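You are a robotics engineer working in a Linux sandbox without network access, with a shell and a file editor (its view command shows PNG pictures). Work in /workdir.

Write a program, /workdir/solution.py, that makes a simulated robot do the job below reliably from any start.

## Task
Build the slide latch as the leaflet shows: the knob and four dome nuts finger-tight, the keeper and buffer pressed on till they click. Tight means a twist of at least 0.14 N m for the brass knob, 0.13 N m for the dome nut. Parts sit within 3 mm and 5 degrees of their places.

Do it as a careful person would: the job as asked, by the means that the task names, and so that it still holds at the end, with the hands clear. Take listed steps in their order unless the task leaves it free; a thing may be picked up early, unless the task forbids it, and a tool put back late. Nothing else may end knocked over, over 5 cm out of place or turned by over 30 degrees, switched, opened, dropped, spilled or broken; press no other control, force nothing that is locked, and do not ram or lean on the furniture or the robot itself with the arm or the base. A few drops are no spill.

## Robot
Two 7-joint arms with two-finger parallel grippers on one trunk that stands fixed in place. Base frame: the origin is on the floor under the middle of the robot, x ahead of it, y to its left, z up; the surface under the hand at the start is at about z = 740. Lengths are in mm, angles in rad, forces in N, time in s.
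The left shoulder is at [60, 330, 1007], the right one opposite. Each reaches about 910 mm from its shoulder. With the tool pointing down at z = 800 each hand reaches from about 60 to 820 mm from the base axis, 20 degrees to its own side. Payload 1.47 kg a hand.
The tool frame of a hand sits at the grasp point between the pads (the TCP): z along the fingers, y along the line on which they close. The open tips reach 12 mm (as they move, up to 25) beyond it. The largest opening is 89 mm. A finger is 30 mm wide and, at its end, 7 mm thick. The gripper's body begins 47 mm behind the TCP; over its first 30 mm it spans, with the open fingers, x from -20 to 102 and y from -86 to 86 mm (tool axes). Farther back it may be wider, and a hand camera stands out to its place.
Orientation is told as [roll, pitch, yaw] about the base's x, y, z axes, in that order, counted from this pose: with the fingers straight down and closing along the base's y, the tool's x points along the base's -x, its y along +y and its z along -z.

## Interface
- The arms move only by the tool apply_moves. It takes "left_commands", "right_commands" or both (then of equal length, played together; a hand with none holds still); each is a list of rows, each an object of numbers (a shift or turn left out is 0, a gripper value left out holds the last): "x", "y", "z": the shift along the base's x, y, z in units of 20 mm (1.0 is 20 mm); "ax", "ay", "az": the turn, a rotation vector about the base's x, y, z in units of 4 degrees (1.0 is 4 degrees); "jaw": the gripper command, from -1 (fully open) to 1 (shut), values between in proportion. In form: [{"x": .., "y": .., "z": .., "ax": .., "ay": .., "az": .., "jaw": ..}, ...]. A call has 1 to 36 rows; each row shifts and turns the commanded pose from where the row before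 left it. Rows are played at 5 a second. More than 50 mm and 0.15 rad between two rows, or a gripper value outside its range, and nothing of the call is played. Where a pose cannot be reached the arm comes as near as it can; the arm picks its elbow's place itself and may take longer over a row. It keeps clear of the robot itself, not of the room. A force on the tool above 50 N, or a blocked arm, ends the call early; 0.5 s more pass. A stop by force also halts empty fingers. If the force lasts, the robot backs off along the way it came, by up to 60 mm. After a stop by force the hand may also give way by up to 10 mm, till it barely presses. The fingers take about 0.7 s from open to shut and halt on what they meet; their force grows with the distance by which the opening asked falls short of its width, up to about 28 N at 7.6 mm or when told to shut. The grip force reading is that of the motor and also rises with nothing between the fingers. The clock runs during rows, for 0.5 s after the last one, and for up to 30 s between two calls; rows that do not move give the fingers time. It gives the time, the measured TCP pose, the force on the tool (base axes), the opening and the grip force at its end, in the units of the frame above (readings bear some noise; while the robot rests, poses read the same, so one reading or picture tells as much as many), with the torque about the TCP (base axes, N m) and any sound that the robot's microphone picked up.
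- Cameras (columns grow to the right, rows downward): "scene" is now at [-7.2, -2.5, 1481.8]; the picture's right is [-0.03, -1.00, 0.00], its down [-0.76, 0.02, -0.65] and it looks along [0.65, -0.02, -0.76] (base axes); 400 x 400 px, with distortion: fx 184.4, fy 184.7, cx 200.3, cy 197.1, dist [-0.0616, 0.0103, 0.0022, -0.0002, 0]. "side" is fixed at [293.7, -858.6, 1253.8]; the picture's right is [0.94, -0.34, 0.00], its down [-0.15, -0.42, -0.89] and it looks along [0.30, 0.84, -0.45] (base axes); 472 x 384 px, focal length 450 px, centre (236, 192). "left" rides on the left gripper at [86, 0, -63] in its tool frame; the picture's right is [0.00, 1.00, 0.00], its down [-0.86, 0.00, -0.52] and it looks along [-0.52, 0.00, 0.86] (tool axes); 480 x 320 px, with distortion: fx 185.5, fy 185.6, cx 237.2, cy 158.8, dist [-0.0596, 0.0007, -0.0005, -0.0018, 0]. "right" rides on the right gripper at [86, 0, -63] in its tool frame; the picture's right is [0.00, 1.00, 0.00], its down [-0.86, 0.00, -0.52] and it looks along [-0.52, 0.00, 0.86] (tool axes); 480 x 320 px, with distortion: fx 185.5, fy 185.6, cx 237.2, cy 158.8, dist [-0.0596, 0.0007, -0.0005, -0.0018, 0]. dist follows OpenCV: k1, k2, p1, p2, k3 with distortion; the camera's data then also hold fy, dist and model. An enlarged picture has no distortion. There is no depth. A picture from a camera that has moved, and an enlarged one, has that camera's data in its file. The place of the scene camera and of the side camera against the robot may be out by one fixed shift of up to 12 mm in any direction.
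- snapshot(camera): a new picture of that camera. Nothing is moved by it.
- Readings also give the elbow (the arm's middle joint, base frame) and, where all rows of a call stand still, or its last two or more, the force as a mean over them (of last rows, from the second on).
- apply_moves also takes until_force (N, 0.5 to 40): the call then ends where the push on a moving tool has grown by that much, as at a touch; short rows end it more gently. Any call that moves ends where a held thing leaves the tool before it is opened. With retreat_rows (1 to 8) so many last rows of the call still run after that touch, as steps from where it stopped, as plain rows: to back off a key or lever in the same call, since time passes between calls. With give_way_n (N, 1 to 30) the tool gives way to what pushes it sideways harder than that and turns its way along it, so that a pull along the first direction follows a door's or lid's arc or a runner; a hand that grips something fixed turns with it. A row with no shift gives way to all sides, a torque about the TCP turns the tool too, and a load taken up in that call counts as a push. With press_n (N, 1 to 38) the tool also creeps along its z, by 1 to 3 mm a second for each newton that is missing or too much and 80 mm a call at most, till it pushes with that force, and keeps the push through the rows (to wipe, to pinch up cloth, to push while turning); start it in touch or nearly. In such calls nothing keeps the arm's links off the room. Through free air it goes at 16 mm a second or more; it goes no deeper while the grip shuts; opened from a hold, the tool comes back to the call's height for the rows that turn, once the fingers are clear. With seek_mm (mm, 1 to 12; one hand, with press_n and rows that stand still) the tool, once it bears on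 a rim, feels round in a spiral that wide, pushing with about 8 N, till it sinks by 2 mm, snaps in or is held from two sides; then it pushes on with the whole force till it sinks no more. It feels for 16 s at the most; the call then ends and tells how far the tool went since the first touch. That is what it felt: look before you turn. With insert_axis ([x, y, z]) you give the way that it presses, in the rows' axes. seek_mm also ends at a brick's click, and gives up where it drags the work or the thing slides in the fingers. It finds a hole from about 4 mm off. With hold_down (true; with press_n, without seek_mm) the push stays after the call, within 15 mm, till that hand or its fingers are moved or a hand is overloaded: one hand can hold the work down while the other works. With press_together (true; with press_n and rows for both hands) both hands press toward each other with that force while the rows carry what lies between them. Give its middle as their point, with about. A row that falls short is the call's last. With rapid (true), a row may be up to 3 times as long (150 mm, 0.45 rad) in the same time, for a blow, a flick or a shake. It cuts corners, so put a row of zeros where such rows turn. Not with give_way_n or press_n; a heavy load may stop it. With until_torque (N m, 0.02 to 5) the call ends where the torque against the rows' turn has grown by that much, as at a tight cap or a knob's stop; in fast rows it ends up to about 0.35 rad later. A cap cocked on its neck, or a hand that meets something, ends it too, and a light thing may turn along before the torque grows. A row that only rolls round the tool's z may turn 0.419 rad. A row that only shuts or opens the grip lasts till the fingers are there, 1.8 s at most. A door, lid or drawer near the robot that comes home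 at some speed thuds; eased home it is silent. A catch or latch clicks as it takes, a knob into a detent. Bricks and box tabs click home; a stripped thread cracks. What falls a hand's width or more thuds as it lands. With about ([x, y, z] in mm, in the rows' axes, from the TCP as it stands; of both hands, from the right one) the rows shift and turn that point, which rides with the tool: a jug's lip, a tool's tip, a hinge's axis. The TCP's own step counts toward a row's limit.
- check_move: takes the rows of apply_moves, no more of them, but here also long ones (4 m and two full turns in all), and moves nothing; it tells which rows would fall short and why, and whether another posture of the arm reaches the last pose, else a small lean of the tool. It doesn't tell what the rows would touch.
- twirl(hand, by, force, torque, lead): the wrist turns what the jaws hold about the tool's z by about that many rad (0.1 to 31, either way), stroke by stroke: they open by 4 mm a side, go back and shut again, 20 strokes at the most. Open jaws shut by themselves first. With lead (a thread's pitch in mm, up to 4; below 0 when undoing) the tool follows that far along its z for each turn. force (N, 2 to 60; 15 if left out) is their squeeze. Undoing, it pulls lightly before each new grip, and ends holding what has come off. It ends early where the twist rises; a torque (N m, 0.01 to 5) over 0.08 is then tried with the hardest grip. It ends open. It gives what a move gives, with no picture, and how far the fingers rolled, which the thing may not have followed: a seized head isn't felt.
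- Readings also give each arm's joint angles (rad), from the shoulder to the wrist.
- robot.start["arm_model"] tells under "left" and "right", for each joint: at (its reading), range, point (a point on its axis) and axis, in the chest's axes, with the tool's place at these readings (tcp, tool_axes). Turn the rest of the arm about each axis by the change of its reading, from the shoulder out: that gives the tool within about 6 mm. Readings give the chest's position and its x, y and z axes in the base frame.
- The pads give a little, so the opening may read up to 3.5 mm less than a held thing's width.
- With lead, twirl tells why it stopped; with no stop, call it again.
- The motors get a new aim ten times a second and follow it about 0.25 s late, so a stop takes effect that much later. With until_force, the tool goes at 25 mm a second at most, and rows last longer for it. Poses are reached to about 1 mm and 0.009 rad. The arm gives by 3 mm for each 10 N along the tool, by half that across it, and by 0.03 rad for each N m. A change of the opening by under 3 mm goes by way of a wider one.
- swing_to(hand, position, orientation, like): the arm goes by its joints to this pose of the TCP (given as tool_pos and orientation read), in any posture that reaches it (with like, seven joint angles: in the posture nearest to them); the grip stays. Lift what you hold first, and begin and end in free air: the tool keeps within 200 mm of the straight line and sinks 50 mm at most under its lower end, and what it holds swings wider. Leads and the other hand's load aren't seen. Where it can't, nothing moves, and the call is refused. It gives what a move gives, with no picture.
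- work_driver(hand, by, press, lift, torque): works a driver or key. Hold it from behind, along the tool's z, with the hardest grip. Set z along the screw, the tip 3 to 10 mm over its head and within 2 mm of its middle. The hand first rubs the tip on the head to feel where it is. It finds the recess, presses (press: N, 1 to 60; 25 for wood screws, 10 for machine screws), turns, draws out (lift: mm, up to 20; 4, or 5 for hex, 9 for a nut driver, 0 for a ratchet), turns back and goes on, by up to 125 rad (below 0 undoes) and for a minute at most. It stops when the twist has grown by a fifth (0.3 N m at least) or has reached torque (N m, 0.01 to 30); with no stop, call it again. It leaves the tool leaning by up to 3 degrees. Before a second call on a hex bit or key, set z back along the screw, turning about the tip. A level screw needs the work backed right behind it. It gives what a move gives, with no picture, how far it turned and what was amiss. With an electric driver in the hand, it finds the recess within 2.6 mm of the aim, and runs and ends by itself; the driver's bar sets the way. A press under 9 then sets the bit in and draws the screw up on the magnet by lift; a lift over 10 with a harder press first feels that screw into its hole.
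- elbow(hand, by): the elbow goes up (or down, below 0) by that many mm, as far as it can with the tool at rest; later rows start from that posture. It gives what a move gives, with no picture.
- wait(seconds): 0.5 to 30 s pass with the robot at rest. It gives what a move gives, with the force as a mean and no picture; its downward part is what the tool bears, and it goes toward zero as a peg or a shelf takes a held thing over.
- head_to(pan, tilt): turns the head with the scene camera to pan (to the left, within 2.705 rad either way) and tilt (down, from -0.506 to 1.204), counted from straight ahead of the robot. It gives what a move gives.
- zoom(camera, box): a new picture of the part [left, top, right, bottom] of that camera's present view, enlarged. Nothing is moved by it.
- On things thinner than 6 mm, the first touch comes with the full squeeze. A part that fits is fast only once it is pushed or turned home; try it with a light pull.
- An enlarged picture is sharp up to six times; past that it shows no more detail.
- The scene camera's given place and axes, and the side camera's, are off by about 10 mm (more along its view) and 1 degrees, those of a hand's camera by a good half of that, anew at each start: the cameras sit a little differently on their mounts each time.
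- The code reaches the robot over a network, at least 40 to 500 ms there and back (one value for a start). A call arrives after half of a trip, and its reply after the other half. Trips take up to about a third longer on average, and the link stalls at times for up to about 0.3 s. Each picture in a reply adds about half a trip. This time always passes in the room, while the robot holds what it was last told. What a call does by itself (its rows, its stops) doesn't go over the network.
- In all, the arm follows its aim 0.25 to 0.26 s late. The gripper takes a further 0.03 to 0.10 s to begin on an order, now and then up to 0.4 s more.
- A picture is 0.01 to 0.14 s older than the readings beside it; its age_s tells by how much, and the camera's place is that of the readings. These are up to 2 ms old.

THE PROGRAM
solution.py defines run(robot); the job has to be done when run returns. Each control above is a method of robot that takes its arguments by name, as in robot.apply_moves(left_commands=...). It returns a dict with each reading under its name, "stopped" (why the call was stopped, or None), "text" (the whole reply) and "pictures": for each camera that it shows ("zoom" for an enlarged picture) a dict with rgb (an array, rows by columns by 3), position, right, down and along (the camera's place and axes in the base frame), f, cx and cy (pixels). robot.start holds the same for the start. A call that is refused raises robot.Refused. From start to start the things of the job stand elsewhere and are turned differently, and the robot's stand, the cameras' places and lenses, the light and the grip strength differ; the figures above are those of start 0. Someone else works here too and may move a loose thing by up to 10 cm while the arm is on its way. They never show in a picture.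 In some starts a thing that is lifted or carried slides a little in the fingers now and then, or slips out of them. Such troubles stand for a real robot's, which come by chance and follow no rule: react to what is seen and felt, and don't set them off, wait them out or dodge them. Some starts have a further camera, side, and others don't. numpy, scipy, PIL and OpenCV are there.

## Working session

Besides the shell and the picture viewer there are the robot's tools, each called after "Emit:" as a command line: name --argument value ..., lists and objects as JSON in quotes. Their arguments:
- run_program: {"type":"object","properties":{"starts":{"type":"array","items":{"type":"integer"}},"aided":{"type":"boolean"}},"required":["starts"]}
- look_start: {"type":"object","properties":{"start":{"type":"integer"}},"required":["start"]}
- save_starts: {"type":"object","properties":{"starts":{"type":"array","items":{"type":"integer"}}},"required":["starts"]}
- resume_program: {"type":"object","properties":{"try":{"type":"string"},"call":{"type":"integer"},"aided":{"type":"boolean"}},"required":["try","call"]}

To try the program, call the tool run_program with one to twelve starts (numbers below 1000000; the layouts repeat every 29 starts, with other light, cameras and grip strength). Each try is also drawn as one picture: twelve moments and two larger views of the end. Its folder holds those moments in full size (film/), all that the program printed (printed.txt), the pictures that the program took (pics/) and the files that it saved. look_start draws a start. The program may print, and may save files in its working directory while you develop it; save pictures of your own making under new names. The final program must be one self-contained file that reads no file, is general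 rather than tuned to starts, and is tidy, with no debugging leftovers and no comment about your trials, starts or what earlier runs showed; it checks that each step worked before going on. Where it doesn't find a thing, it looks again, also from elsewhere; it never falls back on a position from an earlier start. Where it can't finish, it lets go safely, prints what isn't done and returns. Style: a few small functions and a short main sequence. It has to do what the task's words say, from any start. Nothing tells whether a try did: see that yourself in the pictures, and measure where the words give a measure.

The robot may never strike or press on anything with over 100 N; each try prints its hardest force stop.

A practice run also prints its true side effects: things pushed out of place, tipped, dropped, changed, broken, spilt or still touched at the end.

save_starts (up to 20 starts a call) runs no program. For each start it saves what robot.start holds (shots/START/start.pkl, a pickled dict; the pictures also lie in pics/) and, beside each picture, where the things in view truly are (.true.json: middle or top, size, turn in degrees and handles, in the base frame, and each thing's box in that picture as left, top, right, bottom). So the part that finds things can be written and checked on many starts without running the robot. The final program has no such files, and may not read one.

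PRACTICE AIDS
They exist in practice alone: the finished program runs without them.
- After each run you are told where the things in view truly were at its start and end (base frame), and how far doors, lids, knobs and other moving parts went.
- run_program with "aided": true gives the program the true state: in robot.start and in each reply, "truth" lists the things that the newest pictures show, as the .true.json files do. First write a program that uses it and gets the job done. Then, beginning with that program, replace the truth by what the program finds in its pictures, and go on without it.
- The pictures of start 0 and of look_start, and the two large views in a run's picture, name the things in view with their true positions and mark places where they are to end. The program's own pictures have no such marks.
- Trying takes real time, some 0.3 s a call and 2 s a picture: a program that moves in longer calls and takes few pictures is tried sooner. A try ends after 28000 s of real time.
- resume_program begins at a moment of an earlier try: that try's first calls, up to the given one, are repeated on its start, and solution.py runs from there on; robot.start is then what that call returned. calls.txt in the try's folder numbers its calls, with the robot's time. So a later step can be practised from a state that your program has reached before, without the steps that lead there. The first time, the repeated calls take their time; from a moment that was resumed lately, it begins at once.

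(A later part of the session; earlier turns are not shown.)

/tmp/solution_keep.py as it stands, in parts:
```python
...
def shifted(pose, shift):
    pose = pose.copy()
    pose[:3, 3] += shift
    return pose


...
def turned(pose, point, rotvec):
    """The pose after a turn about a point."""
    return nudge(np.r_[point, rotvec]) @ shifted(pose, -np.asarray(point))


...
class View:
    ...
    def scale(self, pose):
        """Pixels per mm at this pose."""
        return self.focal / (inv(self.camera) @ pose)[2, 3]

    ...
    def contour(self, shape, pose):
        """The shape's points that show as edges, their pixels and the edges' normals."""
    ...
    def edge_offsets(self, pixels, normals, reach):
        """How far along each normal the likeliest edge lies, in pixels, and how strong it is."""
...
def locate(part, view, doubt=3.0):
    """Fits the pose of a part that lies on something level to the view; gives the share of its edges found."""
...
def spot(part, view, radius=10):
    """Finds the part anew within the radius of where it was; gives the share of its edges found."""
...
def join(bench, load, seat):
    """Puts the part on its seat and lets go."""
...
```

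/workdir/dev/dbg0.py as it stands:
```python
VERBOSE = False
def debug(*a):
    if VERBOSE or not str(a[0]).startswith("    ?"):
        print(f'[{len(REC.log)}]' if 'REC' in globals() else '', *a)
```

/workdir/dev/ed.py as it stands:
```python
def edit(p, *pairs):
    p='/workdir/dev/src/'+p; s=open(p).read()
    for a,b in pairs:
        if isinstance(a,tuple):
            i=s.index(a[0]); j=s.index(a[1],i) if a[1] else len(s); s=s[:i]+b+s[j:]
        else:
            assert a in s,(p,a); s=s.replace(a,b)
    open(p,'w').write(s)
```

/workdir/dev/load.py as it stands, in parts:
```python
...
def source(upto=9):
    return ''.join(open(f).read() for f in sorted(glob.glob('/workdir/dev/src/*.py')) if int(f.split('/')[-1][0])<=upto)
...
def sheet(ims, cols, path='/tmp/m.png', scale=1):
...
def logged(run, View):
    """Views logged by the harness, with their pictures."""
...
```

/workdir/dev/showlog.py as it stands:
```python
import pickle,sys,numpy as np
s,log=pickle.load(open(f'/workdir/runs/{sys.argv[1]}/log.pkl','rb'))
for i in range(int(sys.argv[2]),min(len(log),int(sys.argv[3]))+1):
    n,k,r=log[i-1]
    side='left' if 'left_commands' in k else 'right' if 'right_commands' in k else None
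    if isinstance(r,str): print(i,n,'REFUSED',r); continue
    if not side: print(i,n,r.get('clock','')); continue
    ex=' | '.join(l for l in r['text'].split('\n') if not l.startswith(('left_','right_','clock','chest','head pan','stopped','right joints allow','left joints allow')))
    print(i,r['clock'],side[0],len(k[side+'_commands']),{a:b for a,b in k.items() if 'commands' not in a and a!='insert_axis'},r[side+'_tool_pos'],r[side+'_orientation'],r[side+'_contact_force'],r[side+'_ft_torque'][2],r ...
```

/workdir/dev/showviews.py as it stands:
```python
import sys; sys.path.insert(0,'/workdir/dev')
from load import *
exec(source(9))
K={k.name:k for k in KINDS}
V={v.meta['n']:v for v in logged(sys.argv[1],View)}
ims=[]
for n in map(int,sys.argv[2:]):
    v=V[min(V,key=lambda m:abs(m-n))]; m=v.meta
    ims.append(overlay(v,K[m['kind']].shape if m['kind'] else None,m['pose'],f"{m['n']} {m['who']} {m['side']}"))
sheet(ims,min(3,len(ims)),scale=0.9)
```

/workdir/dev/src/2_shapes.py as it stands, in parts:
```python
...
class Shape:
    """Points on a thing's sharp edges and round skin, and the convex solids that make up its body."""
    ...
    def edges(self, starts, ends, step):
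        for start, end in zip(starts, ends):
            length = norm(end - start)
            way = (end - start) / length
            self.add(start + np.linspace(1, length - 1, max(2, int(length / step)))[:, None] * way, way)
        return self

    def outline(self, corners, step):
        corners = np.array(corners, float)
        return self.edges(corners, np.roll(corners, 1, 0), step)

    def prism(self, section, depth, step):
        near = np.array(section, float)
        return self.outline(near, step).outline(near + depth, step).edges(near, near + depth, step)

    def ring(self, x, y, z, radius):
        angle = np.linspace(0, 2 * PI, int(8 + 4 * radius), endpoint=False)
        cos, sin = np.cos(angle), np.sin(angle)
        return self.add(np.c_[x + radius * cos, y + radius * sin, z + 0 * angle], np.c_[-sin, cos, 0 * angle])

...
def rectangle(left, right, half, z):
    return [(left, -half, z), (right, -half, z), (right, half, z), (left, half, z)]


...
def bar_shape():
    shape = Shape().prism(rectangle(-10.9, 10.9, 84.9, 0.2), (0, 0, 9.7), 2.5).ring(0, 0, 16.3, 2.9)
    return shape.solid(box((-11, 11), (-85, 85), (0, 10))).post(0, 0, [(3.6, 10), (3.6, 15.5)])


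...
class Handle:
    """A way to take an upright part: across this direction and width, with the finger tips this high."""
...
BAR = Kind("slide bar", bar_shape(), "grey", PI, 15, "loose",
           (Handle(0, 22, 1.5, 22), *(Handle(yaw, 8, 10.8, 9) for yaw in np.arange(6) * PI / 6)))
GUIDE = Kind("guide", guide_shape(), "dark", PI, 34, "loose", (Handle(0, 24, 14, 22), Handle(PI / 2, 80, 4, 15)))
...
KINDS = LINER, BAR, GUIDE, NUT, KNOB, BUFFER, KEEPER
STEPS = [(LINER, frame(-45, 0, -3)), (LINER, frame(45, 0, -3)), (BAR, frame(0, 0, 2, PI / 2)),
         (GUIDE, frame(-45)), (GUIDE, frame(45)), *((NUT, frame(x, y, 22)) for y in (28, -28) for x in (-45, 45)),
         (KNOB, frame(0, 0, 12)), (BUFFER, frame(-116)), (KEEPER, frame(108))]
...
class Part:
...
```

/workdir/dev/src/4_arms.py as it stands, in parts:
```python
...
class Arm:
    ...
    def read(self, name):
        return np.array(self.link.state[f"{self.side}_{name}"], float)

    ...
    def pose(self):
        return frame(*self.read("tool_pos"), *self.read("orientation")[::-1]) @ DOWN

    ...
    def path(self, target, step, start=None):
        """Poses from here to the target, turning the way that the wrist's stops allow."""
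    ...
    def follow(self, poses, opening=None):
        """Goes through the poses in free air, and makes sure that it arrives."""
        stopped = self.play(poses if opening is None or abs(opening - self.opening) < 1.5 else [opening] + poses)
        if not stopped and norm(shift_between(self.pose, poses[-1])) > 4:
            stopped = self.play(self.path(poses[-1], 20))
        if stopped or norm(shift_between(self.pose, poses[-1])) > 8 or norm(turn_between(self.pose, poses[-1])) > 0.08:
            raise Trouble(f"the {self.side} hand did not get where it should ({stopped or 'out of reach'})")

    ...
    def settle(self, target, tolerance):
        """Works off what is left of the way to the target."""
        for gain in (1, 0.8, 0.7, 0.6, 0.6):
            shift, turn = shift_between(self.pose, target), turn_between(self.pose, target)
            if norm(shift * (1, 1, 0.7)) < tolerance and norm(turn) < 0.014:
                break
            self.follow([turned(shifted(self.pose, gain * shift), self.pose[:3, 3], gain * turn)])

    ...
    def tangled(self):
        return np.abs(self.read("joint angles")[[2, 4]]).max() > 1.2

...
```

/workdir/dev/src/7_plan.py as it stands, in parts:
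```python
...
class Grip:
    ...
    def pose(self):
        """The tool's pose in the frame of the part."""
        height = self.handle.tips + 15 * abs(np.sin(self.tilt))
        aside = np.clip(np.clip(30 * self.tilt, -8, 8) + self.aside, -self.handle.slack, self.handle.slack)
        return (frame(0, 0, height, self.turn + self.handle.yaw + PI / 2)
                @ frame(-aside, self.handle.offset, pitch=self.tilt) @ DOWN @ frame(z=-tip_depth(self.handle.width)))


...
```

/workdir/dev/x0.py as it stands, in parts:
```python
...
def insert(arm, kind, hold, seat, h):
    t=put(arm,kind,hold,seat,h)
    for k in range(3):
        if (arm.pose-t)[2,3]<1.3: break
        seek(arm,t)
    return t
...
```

View /tmp/m.png

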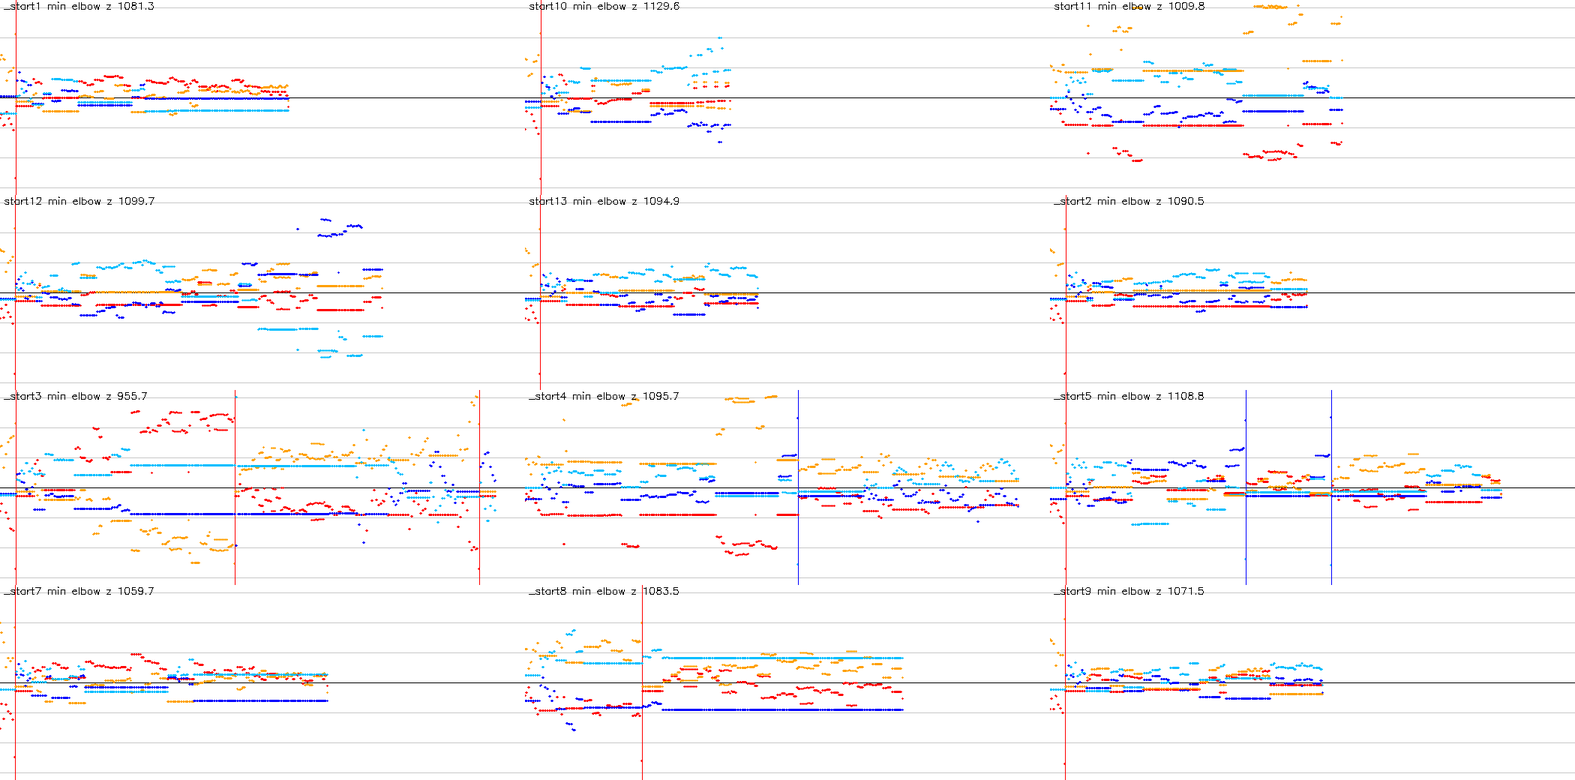

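```bash
cd /workdir && python3 dev/showviews.py 025_start2 115 118 146 156 164 341 && cp /tmp/m.png /tmp/m1.png && python3 dev/showviews.py 025_start7 143 146 160 169 172 196 && cp /tmp/m.png /tmp/m2.png; python3 dev/showlog.py 025_start7 146 152 | cut -c1-200;  python3 dev/showlog.py 025_start7 236 240 | cut -c1-250
```

```text
146 zoom 
147 269.6 r 13 {'until_force': 5} [813.3, -108.1, 781.9] [0.007, 0.356, -2.91] [0.7, 0.1, -0.1] -0.02 26.5  
148 270.3 r 1 {} [813.3, -108.2, 779.8] [-0.002, 0.359, -2.904] [-0.5, 0.0, -0.8] 0.05 26.5  
149 271.5 r 1 {} [813.8, -108.1, 782.8] [-0.002, 0.366, -2.904] [-0.3, -0.4, 3.7] -0.01 0.0  
150 272.3 r 1 {} [813.8, -108.1, 782.8] [-0.002, 0.368, -2.904] [1.1, -0.6, 3.1] -0.02 0.0  
151 273.6 r 1 {} [812.8, -107.7, 779.5] [-0.002, 0.368, -2.904] [0.8, 0.2, -0.1] 0.04 10.1  
152 276.5 r 9 {} [748.1, -102.2, 948.7] [-0.004, 0.346, 3.14] [-0.5, 0.3, 0.3] 0.02 60.2  
236 zoom 
237 401.9 l 16 {} [651.8, 49.4, 822.4] [0.0, 0.005, 3.042] [-0.1, -0.6, 0.6] 0.01 0.1 row 8 (left hand): the held thing left the tool; the commanded p 
238 402.8 l 1 {} [653.3, 51.1, 821.8] [-0.004, 0.004, 3.037] [0.1, 0.6, 0.1] -0.01 9.9  
239 406.0 l 7 {} [588.1, 48.8, 943.9] [0.001, 0.347, -3.142] [0.9, 0.1, -0.2] -0.02 59.7  
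240 wait 407.1
```

View /tmp/m1.png

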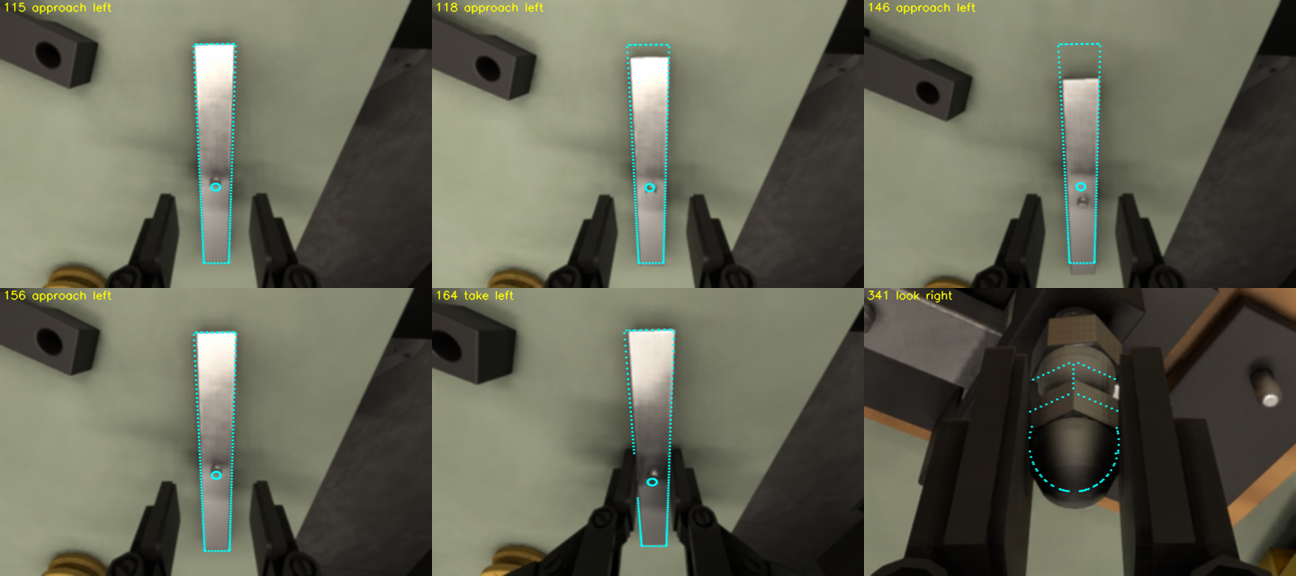

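View /tmp/m2.png

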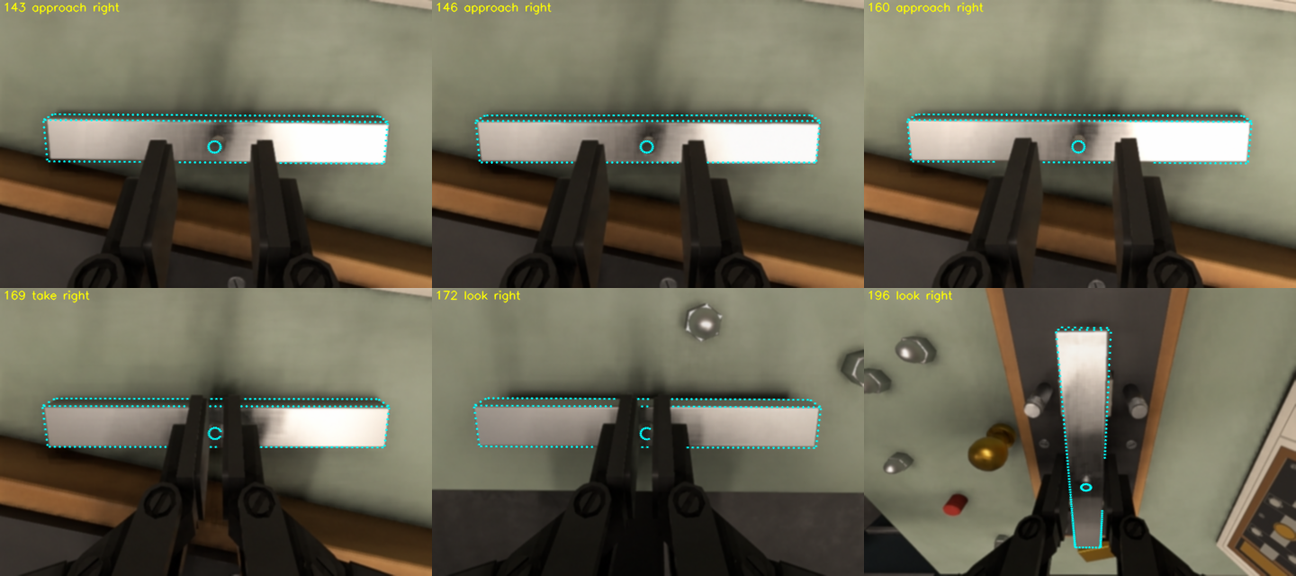

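```bash
cd /workdir && python3 - <<'EOF'
import sys; sys.path.insert(0,'dev')
from ed import edit
edit('2_shapes.py',
("max(2, int(length / step))","np.clip(int(length / step), 2, 32)"),
("(0, 0, 9.7), 2.5)","(0, 0, 9.7), 1)"),
("Handle(yaw, 8, 10.8, 9)","Handle(yaw, 8, 10.8, 11)"))
edit('7_plan.py',("np.clip(30 * self.tilt, -8, 8)","np.clip(30 * self.tilt, -11, 11)"))
edit('4_arms.py',
("            self.follow([turned(shifted(self.pose, gain * shift), self.pose[:3, 3], gain * turn)])",
 "            self.follow(self.path(turned(shifted(self.pose, gain * shift), self.pose[:3, 3], gain * turn), 10))"),
("[[2, 4]]).max() > 1.2","[[2, 4]]).max() > 0.5"))
EOF
cat > dev/t10.py <<'EOF'
import sys,re; sys.path.insert(0,'/workdir/dev')
from load import *
exec(source(6)); exec(open('/workdir/dev/dbg0.py').read())
NAMES={'liner':'nylon liner','slide bar':'slide bar','guide':'bolt guide','dome nut':'dome nut','knob':'brass knob','buffer':'rubber buffer','keeper':'brass keeper'}
K={k.name:k for k in KINDS}
for d in sorted(glob.glob(f'/workdir/runs/{sys.argv[1]}_*')):
    s,log=pickle.load(open(d+'/log.pkl','rb')); out=[]
    for v in logged(d.split('/')[-1],View):
        m=v.meta
        if m['who']=='stud_seat': m['kind']='slide bar'; m['pose']=m['base']@STEPS[2][1]
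        if m['kind']!='slide bar' or m['who'] not in ('approach','take','stud_seat'): continue
        t=[t for t in log[m['n']-1][2].get('truth',[]) if t['name']=='slide bar']
        if not t: continue
        p=Part(BAR,m['pose'].copy()); sh=spot(p,v,25 if m['who']=='stud_seat' else 10); e=(p.pose[:3,3]-t[0]['centre'])@p.pose[:3,:3]
        out.append(f"{m['who'][0]}{m['n']} {sh:.2f} ({e[0]:.1f},{e[1]:.1f})")
    print(d[-7:],' | '.join(out))
EOF
python3 dev/t10.py 025; python3 - <<'EOF'
import pickle,glob
from collections import Counter
C=Counter()
for d in sorted(glob.glob('/workdir/runs/025_*')):
    s,log=pickle.load(open(d+'/log.pkl','rb'))
    print(d[-7:],[(i+1,r['heard']) for i,(n,k,r) in enumerate(log) if not isinstance(r,str) and r.get('heard')])
EOF
```

```text
_start1 a129 0.64 (0.3,-0.4) | a132 0.77 (-0.7,-0.3) | t139 0.79 (-0.2,-0.9)
start10 a146 0.61 (0.4,-0.5) | a149 0.65 (-0.8,-0.9) | t156 0.76 (0.5,-0.4)
start11 a128 0.54 (0.9,-0.4) | a131 0.76 (-0.1,1.4) | a134 0.77 (1.1,1.7) | t139 0.66 (0.1,-0.1)
start12 a111 0.74 (-0.3,-0.9) | a114 0.68 (0.4,-1.0) | t119 0.84 (0.4,-0.8) | s399 0.57 (-0.5,0.7)
start13 a104 0.74 (0.9,-0.6) | a107 0.76 (-0.8,0.5) | t113 0.66 (-0.6,-0.3)
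_start2 a115 0.80 (-0.9,-0.2) | a118 0.65 (-0.5,3.7) | a121 0.63 (0.5,6.0) | a124 0.72 (-0.9,-0.1) | a127 0.71 (-0.8,6.2) | a134 0.70 (-0.2,-0.4) | a137 0.60 (-0.3,-0.5) | a140 0.56 (-0.9,6.6) | a143 0.60 (-0.9,6.3) | a146 0.60 (-0.9,6.1) | a153 0.66 (-0.1,-0.2) | a156 0.88 (0.4,-0.0) | t164 0.62 (0.3,-0.0)
_start3 a128 0.66 (0.6,-0.2) | a131 0.81 (-0.1,0.6) | t137 0.63 (0.3,0.5) | s445 0.24 (-0.4,0.4)
_start4 a109 0.65 (-1.2,1.7) | a112 0.71 (-1.2,-0.4) | a115 0.75 (-1.2,0.6) | t122 0.82 (-0.7,1.1) | a132 0.62 (-0.9,0.5) | a135 0.57 (-0.5,-0.2) | t143 0.78 (-0.1,0.4) | s425 0.49 (-0.4,-0.3)
_start5 a137 0.79 (0.6,-0.5) | a140 0.77 (-0.0,-0.5) | t145 0.81 (-0.1,-0.5) | s448 0.48 (0.0,-0.4)
_start7 a143 0.72 (-0.0,0.8) | a146 0.68 (0.2,0.5) | a157 0.67 (0.4,0.5) | a160 0.70 (0.2,0.8) | t169 0.72 (0.6,0.7) | a178 0.71 (-0.7,0.1) | a181 0.56 (-0.0,-0.6) | a184 0.73 (0.7,-0.8) | a187 0.48 (-0.2,-0.0) | t193 0.64 (-0.3,0.2)
_start8 a105 0.58 (-0.6,-0.5) | a108 0.58 (0.6,-0.2) | t115 0.73 (-0.1,0.6) | s396 0.51 (-0.2,-1.0)
_start9 a128 0.71 (0.0,-0.5) | a131 0.70 (-0.1,-0.5) | t136 0.61 (-1.2,1.4)
_start1 []
start10 []
start11 []
start12 [(469, 'snap'), (470, 'pop'), (479, 'snap'), (504, 'snap')]
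start13 []
_start2 []
_start3 []
_start4 []
_start5 [(535, 'snap'), (537, 'pop'), (570, 'snap'), (595, 'snap')]
_start7 []
_start8 [(472, 'snap'), (496, 'snap')]
_start9 []
```

```bash
cd /workdir && cat > dev/t11.py <<'EOF'
import sys,re; sys.path.insert(0,'/workdir/dev')
from load import *
exec(source(6)); exec(open('/workdir/dev/dbg0.py').read())
ims=[]
for run,n in (('025_start2',121),('025_start2',140),('025_start7',187),('025_start3',445)):
    s,log=pickle.load(open(f'/workdir/runs/{run}/log.pkl','rb'))
    v=[v for v in logged(run,View) if v.meta['n']==n][0]; m=v.meta
    if m['who']=='stud_seat': m['pose']=m['base']@STEPS[2][1]
    t=[t for t in log[n-1][2]['truth'] if t['name']=='slide bar'][0]
    p=Part(BAR,m['pose'].copy()); sh=spot(p,v,10)
    q=Part(BAR,p.pose.copy()); q.pose[:2,3]=t['centre'][:2]; sq=locate(q,v); print(sh,sq,q.pose[:3,3],t)
    for part in (p,q):
        im=cv2.resize(np.clip(v.rgb,0,255).astype(np.uint8),None,fx=2,fy=2,interpolation=cv2.INTER_CUBIC)
        pts,px,nm=v.contour(BAR.shape,part.pose); off,st=v.edge_offsets(px,nm,2.0)
        for a,o,s_ in zip(px,off,st): cv2.circle(im,(int(a[0]*2+.5),int(a[1]*2+.5)),1,(0,255,0) if s_>2 and abs(o)<max(1,.4*v.scale(part.pose)) else (255,0,0),-1)
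        c=px.mean(0)*2; ims.append(im[:,int(np.clip(c[0]-150,0,660)):][:,:300] if n!=445 else np.rot90(im[170:470,130:830]))
sheet(ims,8,scale=0.8)
EOF
python3 dev/t11.py
```

```text
0.6298701298701299 0.7272727272727273 [479.57 231.87 740.  ] {'name': 'slide bar', 'centre': [480.0, 232.0, 748.0], 'size': [170.0, 22.0, 16.0], 'yaw': 99.0, 'tilt': 0, 'foot_top_z': [740.0, 756.0]}
0.5584415584415584 0.45454545454545453 [480.05 232.26 740.  ] {'name': 'slide bar', 'centre': [480.0, 232.0, 748.0], 'size': [170.0, 22.0, 16.0], 'yaw': 99.0, 'tilt': 0, 'foot_top_z': [740.0, 756.0]}
0.4838709677419355 0.5290322580645161 [500.79 -64.9  740.  ] {'name': 'slide bar', 'centre': [501.0, -65.0, 748.0], 'size': [170.0, 22.0, 16.0], 'yaw': 90.0, 'tilt': 0, 'foot_top_z': [740.0, 757.0]}
0.24489795918367346 0.40268456375838924 [525.66 -80.52 776.69] {'name': 'slide bar', 'centre': [526.0, -80.0, 785.0], 'size': [170.0, 22.0, 16.0], 'yaw': -90.0, 'tilt': 0, 'foot_top_z': [777.0, 793.0]}
```

View /tmp/m.png

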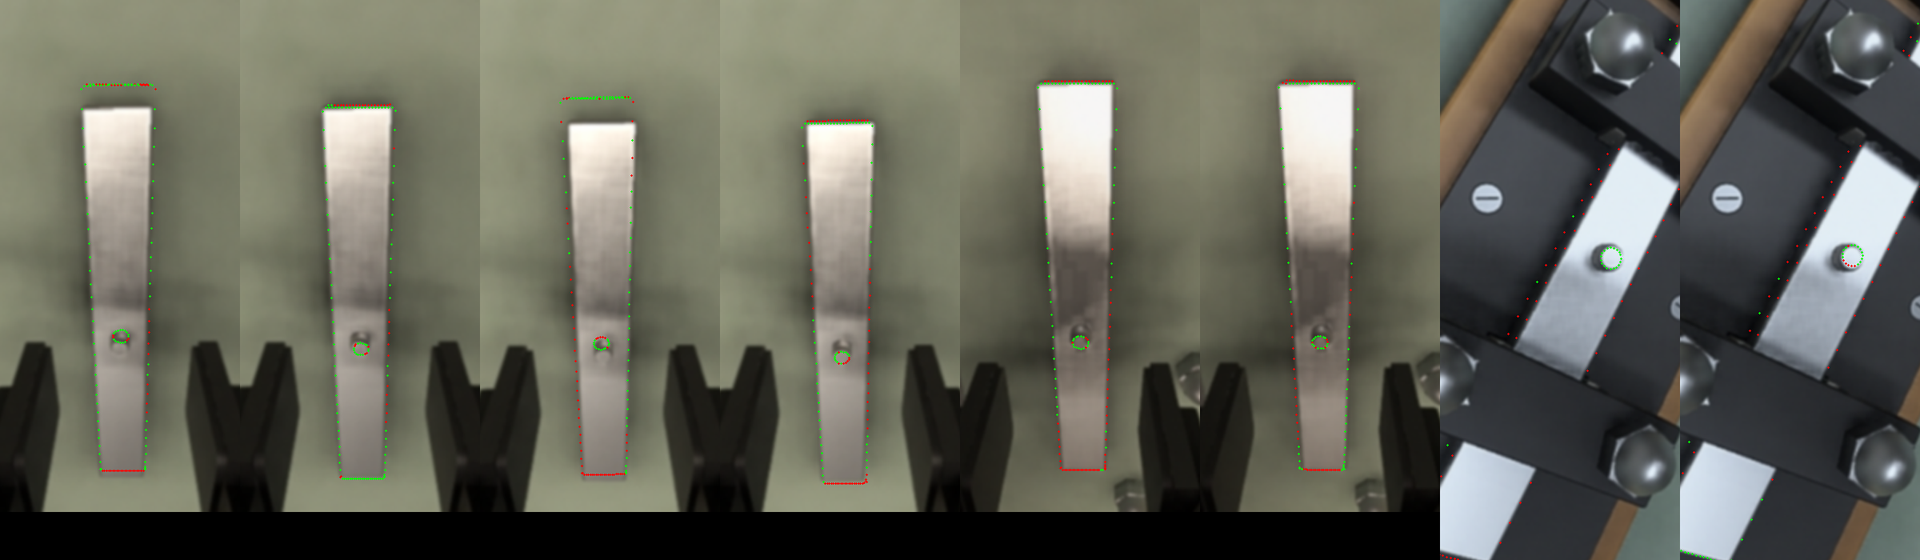

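```bash
cd /workdir && cat > dev/t12.py <<'EOF'
import sys,re; sys.path.insert(0,'/workdir/dev')
from load import *
S=source(6)
for a,b in zip(sys.argv[2::2],sys.argv[3::2]):
    assert a in S,a; S=S.replace(a,b)
exec(S); exec(open('/workdir/dev/dbg0.py').read())
NAMES={'liner':'nylon liner','slide bar':'slide bar','guide':'bolt guide','dome nut':'dome nut','knob':'brass knob','buffer':'rubber buffer','keeper':'brass keeper'}
K={k.name:k for k in KINDS}; from collections import defaultdict; R=defaultdict(list); rng=np.random.default_rng(0)
for d in sorted(glob.glob(f'/workdir/runs/{sys.argv[1]}_*')):
    s,log=pickle.load(open(d+'/log.pkl','rb'))
    for v in logged(d.split('/')[-1],View):
        m=v.meta
        if m['who']=='stud_seat': m['kind']='slide bar'; m['pose']=m['base']@STEPS[2][1]
        if m['who'] not in ('approach','take','stud_seat'): continue
        k=K[m['kind']]; T=[t for t in log[m['n']-1][2].get('truth',[]) if t['name']==NAMES[k.name] and t['tilt']<3]
        if not T: continue
        t=min(T,key=lambda t:norm(m['pose'][:2,3]-t['centre'][:2]))
        if norm(m['pose'][:2,3]-t['centre'][:2])>13: 
            R[k.name,'absent'].append((spot(Part(k,m['pose'].copy()),v),0)); continue
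        p=Part(k,shifted(m['pose'],np.r_[rng.uniform(-3,3,2),0])); sh=spot(p,v,10)
        R[k.name,m['who']].append((sh,norm(p.pose[:2,3]-t['centre'][:2])))
for k,r in sorted(R.items()):
    r=np.array(r); print(k,len(r),'share',np.percentile(r[:,0],[0,10,50,100]),'err',np.percentile(r[:,1],[50,90,100]),'bad',(r[:,1]>1.8).sum())
EOF
python3 - <<'EOF'
import sys; sys.path.insert(0,'/workdir/dev')
from ed import edit
edit('2_shapes.py',("    shape = Shape().prism(rectangle(-10.9, 10.9, 84.9, 0.2), (0, 0, 9.7), 1).ring(0, 0, 16.3, 2.9)",
"    shape = Shape().outline(rectangle(-10.9, 10.9, 84.9, 0.4), 2).outline(rectangle(-10.6, 10.6, 84.5, 9.8), 1)\n    shape.ring(0, 0, 16.3, 2.9)"))
EOF
python3 dev/t12.py 025 > /tmp/a.txt & python3 dev/t12.py 025 "(strength > 2) & (np.abs(offsets) < max(1.0, 0.4 * scale))" "np.clip(strength / 5 - 0.1, 0, 1) * (np.abs(offsets) < 0.7 + 0.33 * scale)" > /tmp/b.txt; wait; cat /tmp/a.txt; echo; cat /tmp/b.txt
```

```text
('buffer', 'approach') 10 share [0.86 0.87 0.9  0.94] err [0.4  0.69 0.76] bad 0
('buffer', 'take') 4 share [0.82 0.82 0.86 0.92] err [1.41 1.68 1.69] bad 0
('dome nut', 'approach') 98 share [0.45 0.7  0.84 0.94] err [0.59 1.14 3.23] bad 5
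('dome nut', 'take') 45 share [0.7  0.76 0.84 0.94] err [0.75 1.1  1.57] bad 0
('guide', 'absent') 5 share [0.38 0.41 0.45 0.48] err [0. 0. 0.] bad 0
('guide', 'approach') 54 share [0.69 0.77 0.87 0.96] err [0.43 0.77 1.51] bad 0
('guide', 'take') 27 share [0.65 0.66 0.83 0.95] err [0.55 1.06 1.3 ] bad 0
('keeper', 'approach') 6 share [0.82 0.83 0.87 0.94] err [0.56 0.59 0.6 ] bad 0
('keeper', 'take') 3 share [0.68 0.7  0.76 0.82] err [0.46 0.62 0.66] bad 0
('knob', 'approach') 10 share [0.84 0.86 0.92 0.94] err [0.42 0.79 0.81] bad 0
('knob', 'take') 5 share [0.83 0.83 0.85 0.91] err [0.39 0.81 0.86] bad 0
('liner', 'absent') 4 share [0.   0.05 0.14 0.16] err [0. 0. 0.] bad 0
('liner', 'approach') 60 share [0.87 0.94 0.96 0.98] err [0.54 0.83 1.15] bad 0
('liner', 'take') 29 share [0.67 0.77 0.92 0.96] err [0.76 1.47 1.69] bad 0
('slide bar', 'absent') 2 share [0.38 0.38 0.4  0.41] err [0. 0. 0.] bad 0
('slide bar', 'approach') 42 share [0.54 0.64 0.76 0.92] err [0.46 1.34 4.01] bad 4
('slide bar', 'stud_seat') 5 share [0.64 0.67 0.74 0.93] err [0.39 0.56 0.57] bad 0
('slide bar', 'take') 14 share [0.63 0.68 0.73 0.9 ] err [0.52 1.56 3.04] bad 1

('buffer', 'approach') 10 share [0.86 0.87 0.89 0.91] err [0.4  0.69 0.76] bad 0
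('buffer', 'take') 4 share [0.69 0.72 0.81 0.88] err [1.41 1.68 1.69] bad 0
('dome nut', 'approach') 98 share [0.43 0.68 0.83 0.94] err [0.6  1.14 3.23] bad 5
('dome nut', 'take') 45 share [0.69 0.77 0.84 0.92] err [0.75 1.11 1.57] bad 0
('guide', 'absent') 5 share [0.38 0.4  0.44 0.46] err [0. 0. 0.] bad 0
('guide', 'approach') 54 share [0.89 0.92 0.95 0.97] err [0.43 0.77 1.42] bad 0
('guide', 'take') 27 share [0.74 0.82 0.92 0.96] err [0.58 1.06 1.28] bad 0
('keeper', 'approach') 6 share [0.93 0.94 0.96 0.96] err [0.56 0.59 0.6 ] bad 0
('keeper', 'take') 3 share [0.77 0.79 0.86 0.89] err [0.21 0.41 0.46] bad 0
('knob', 'approach') 10 share [0.91 0.92 0.95 0.97] err [0.42 0.79 0.82] bad 0
('knob', 'take') 5 share [0.84 0.85 0.9  0.93] err [0.39 0.81 0.86] bad 0
('liner', 'absent') 4 share [0.05 0.07 0.13 0.14] err [0. 0. 0.] bad 0
('liner', 'approach') 60 share [0.91 0.94 0.96 0.98] err [0.54 0.83 1.15] bad 0
('liner', 'take') 29 share [0.65 0.77 0.9  0.95] err [0.76 1.53 1.89] bad 1
('slide bar', 'absent') 2 share [0.41 0.42 0.44 0.48] err [0. 0. 0.] bad 0
('slide bar', 'approach') 42 share [0.55 0.68 0.82 0.94] err [0.47 1.63 4.01] bad 4
('slide bar', 'stud_seat') 5 share [0.84 0.84 0.87 0.94] err [0.39 0.56 0.57] bad 0
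('slide bar', 'take') 14 share [0.68 0.71 0.78 0.92] err [0.56 1.35 3.04] bad 1
```

```bash
cd /workdir; ls; ls dev dev/src; wc -l dev/src/*; cat dev/build.sh; cat dev/dbg0.py; cat dev/debug.py; cat dev/ed.py; cat dev/load.py
```

```text
dev
pics
runs
shots
solution.py
start0
dev:
build.sh
dbg0.py
debug.py
e1.py
e2.py
e3.py
e4.py
e5.py
e6.py
e7.py
ed.py
heard.py
lib0.py
load.py
mont.py
showlog.py
showviews.py
src
src_old
t10.py
t11.py
t12.py
t4.py
t5.py
t6.py
t7.py
t8.py
t9.py
t_mc.py
t_plan.py
t_truth.py
vis0.py
x0.py
x1.py

dev/src:
1_geometry.py
2_shapes.py
3_vision.py
4_arms.py
5_base.py
6_bench.py
7_plan.py
8_handling.py
9_main.py
   90 dev/src/1_geometry.py
  212 dev/src/2_shapes.py
  178 dev/src/3_vision.py
  173 dev/src/4_arms.py
   60 dev/src/5_base.py
  158 dev/src/6_bench.py
  117 dev/src/7_plan.py
  340 dev/src/8_handling.py
   94 dev/src/9_main.py
 1422 total
#!/bin/bash
# usage: build.sh MAXDIGIT extra.py...
cd /workdir; n=$1; shift
(for f in dev/src/[1-$n]*.py; do cat $f; echo; echo; done; cat "$@" dev/debug.py) > solution.py
python3 -m py_compile solution.py && rm -rf __pycache__
VERBOSE = False
def debug(*a):
    if VERBOSE or not str(a[0]).startswith("    ?"):
        print(f'[{len(REC.log)}]' if 'REC' in globals() else '', *a)
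# ================================================================ development harness
import pickle as _pickle, time as _time, traceback as _tb, copy as _copy
np.set_printoptions(precision=2, suppress=True, linewidth=200)


class Recorder:
    def __init__(self, robot):
        self._r = robot; self.start = robot.start; self.Refused = robot.Refused; self.log = []
        if 'left' not in (self.start.get('pictures') or {}):
            lens = dict(f=185.5, cx=237.2, cy=158.8, dist=[-0.06, 0.0007], rgb=np.zeros((320, 480, 3), np.uint8))
            self.start = dict(self.start, pictures=dict(left=lens, right=lens))

    def __getattr__(self, name):
        def call(**kw):
            try:
                reply = getattr(self._r, name)(**kw)
            except self._r.Refused as e:
                self.log.append((name, kw, str(e)))
                raise
            self.log.append((name, kw, dict(reply, pictures={k: dict(p, rgb=None) for k, p in (reply.get('pictures') or {}).items()})))
            return reply
        return call


_run = run
_VIEWS = []
_look = Arm.look


def _logged_look(self, points, screens=()):
    import sys
    v = _look(self, points, screens)
    f = sys._getframe(1); L = f.f_locals
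    part = L.get('part')
    _VIEWS.append(dict(n=len(REC.log), side=self.side, who=f.f_code.co_name, focal=v.focal, centre=v.centre, camera=v.camera,
                       screens=v.screens, tool=self.pose, opening=self.opening, kind=part and part.kind.name, pose=part and part.pose.copy(),
                       base=L['bench'].base if 'bench' in L else None))
    return v


Arm.look = _logged_look


def run(robot):
    global REC
    REC = rec = Recorder(robot)
    t0 = _time.time()
    try:
        _run(rec)
    except Exception:
        _tb.print_exc(file=__import__('sys').stdout)
    finally:
        if type(robot).__name__ != 'Replay':
            _pickle.dump((robot.start, rec.log), open('log.pkl', 'wb'))
            _pickle.dump(_VIEWS, open('views.pkl', 'wb'))
        print('calls', len(rec.log), 'pictures', sum(n == 'zoom' for n, _, _ in rec.log), 'real s', round(_time.time() - t0))
def edit(p, *pairs):
    p='/workdir/dev/src/'+p; s=open(p).read()
    for a,b in pairs:
        if isinstance(a,tuple):
            i=s.index(a[0]); j=s.index(a[1],i) if a[1] else len(s); s=s[:i]+b+s[j:]
        else:
            assert a in s,(p,a); s=s.replace(a,b)
    open(p,'w').write(s)
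import glob, pickle, sys
import numpy as np
from PIL import Image
np.set_printoptions(precision=2, suppress=True, linewidth=200)
def source(upto=9):
    return ''.join(open(f).read() for f in sorted(glob.glob('/workdir/dev/src/*.py')) if int(f.split('/')[-1][0])<=upto)
def views(run, View):
    d,truth,b = pickle.load(open(f'/workdir/runs/{run}/views.pkl','rb')); out={}
    for k,vs in d.items():
        out[k]=[]
        for s in vs:
            v=View.__new__(View); v.__dict__.update(s); v.rgb=v.rgb.astype(np.float32); out[k].append(v)
    return out,truth,b
def sheet(ims, cols, path='/tmp/m.png', scale=1):
    ims=[np.clip(i,0,255).astype(np.uint8) for i in ims]
    ims=[np.dstack([i]*3) if i.ndim==2 else i for i in ims]
    h=max(i.shape[0] for i in ims); w=max(i.shape[1] for i in ims)
    W=np.zeros((h*((len(ims)+cols-1)//cols),w*cols,3),np.uint8)
    for k,i in enumerate(ims): W[(k//cols)*h:(k//cols)*h+i.shape[0],(k%cols)*w:(k%cols)*w+i.shape[1]]=i
    im=Image.fromarray(W)
    if scale!=1: im=im.resize((int(im.width*scale),int(im.height*scale)),Image.LANCZOS)
    im.save(path)
def overlay(v, shape, pose, text=''):
    import cv2
    im=np.clip(v.rgb,0,255).astype(np.uint8).copy()
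    if shape is not None:
        for p in v.contour(shape,pose)[1]: cv2.circle(im,(int(p[0]*16),int(p[1]*16)),10,(0,255,255),-1,cv2.LINE_AA,4)
    cv2.putText(im,text,(3,12),0,0.42,(255,255,0),1,cv2.LINE_AA)
    return im
def logged(run, View):
    """Views logged by the harness, with their pictures."""
    import cv2
    out=[]
    files=sorted(glob.glob(f'/workdir/runs/{run}/pics/*_zoom.png'),key=lambda f:int(f.split('/')[-1].split('_')[0]))
    S=pickle.load(open(f'/workdir/runs/{run}/views.pkl','rb'))
    for s,f in zip(S,files[len(files)-len(S):]):
        rgb=np.array(Image.open(f).convert('RGB'))
        v=View(cv2.GaussianBlur(rgb.astype(np.float32),(0,0),0.8),s['focal'],s['centre'],s['camera'],s['screens']); v.meta=s; out.append(v)
    return out
```

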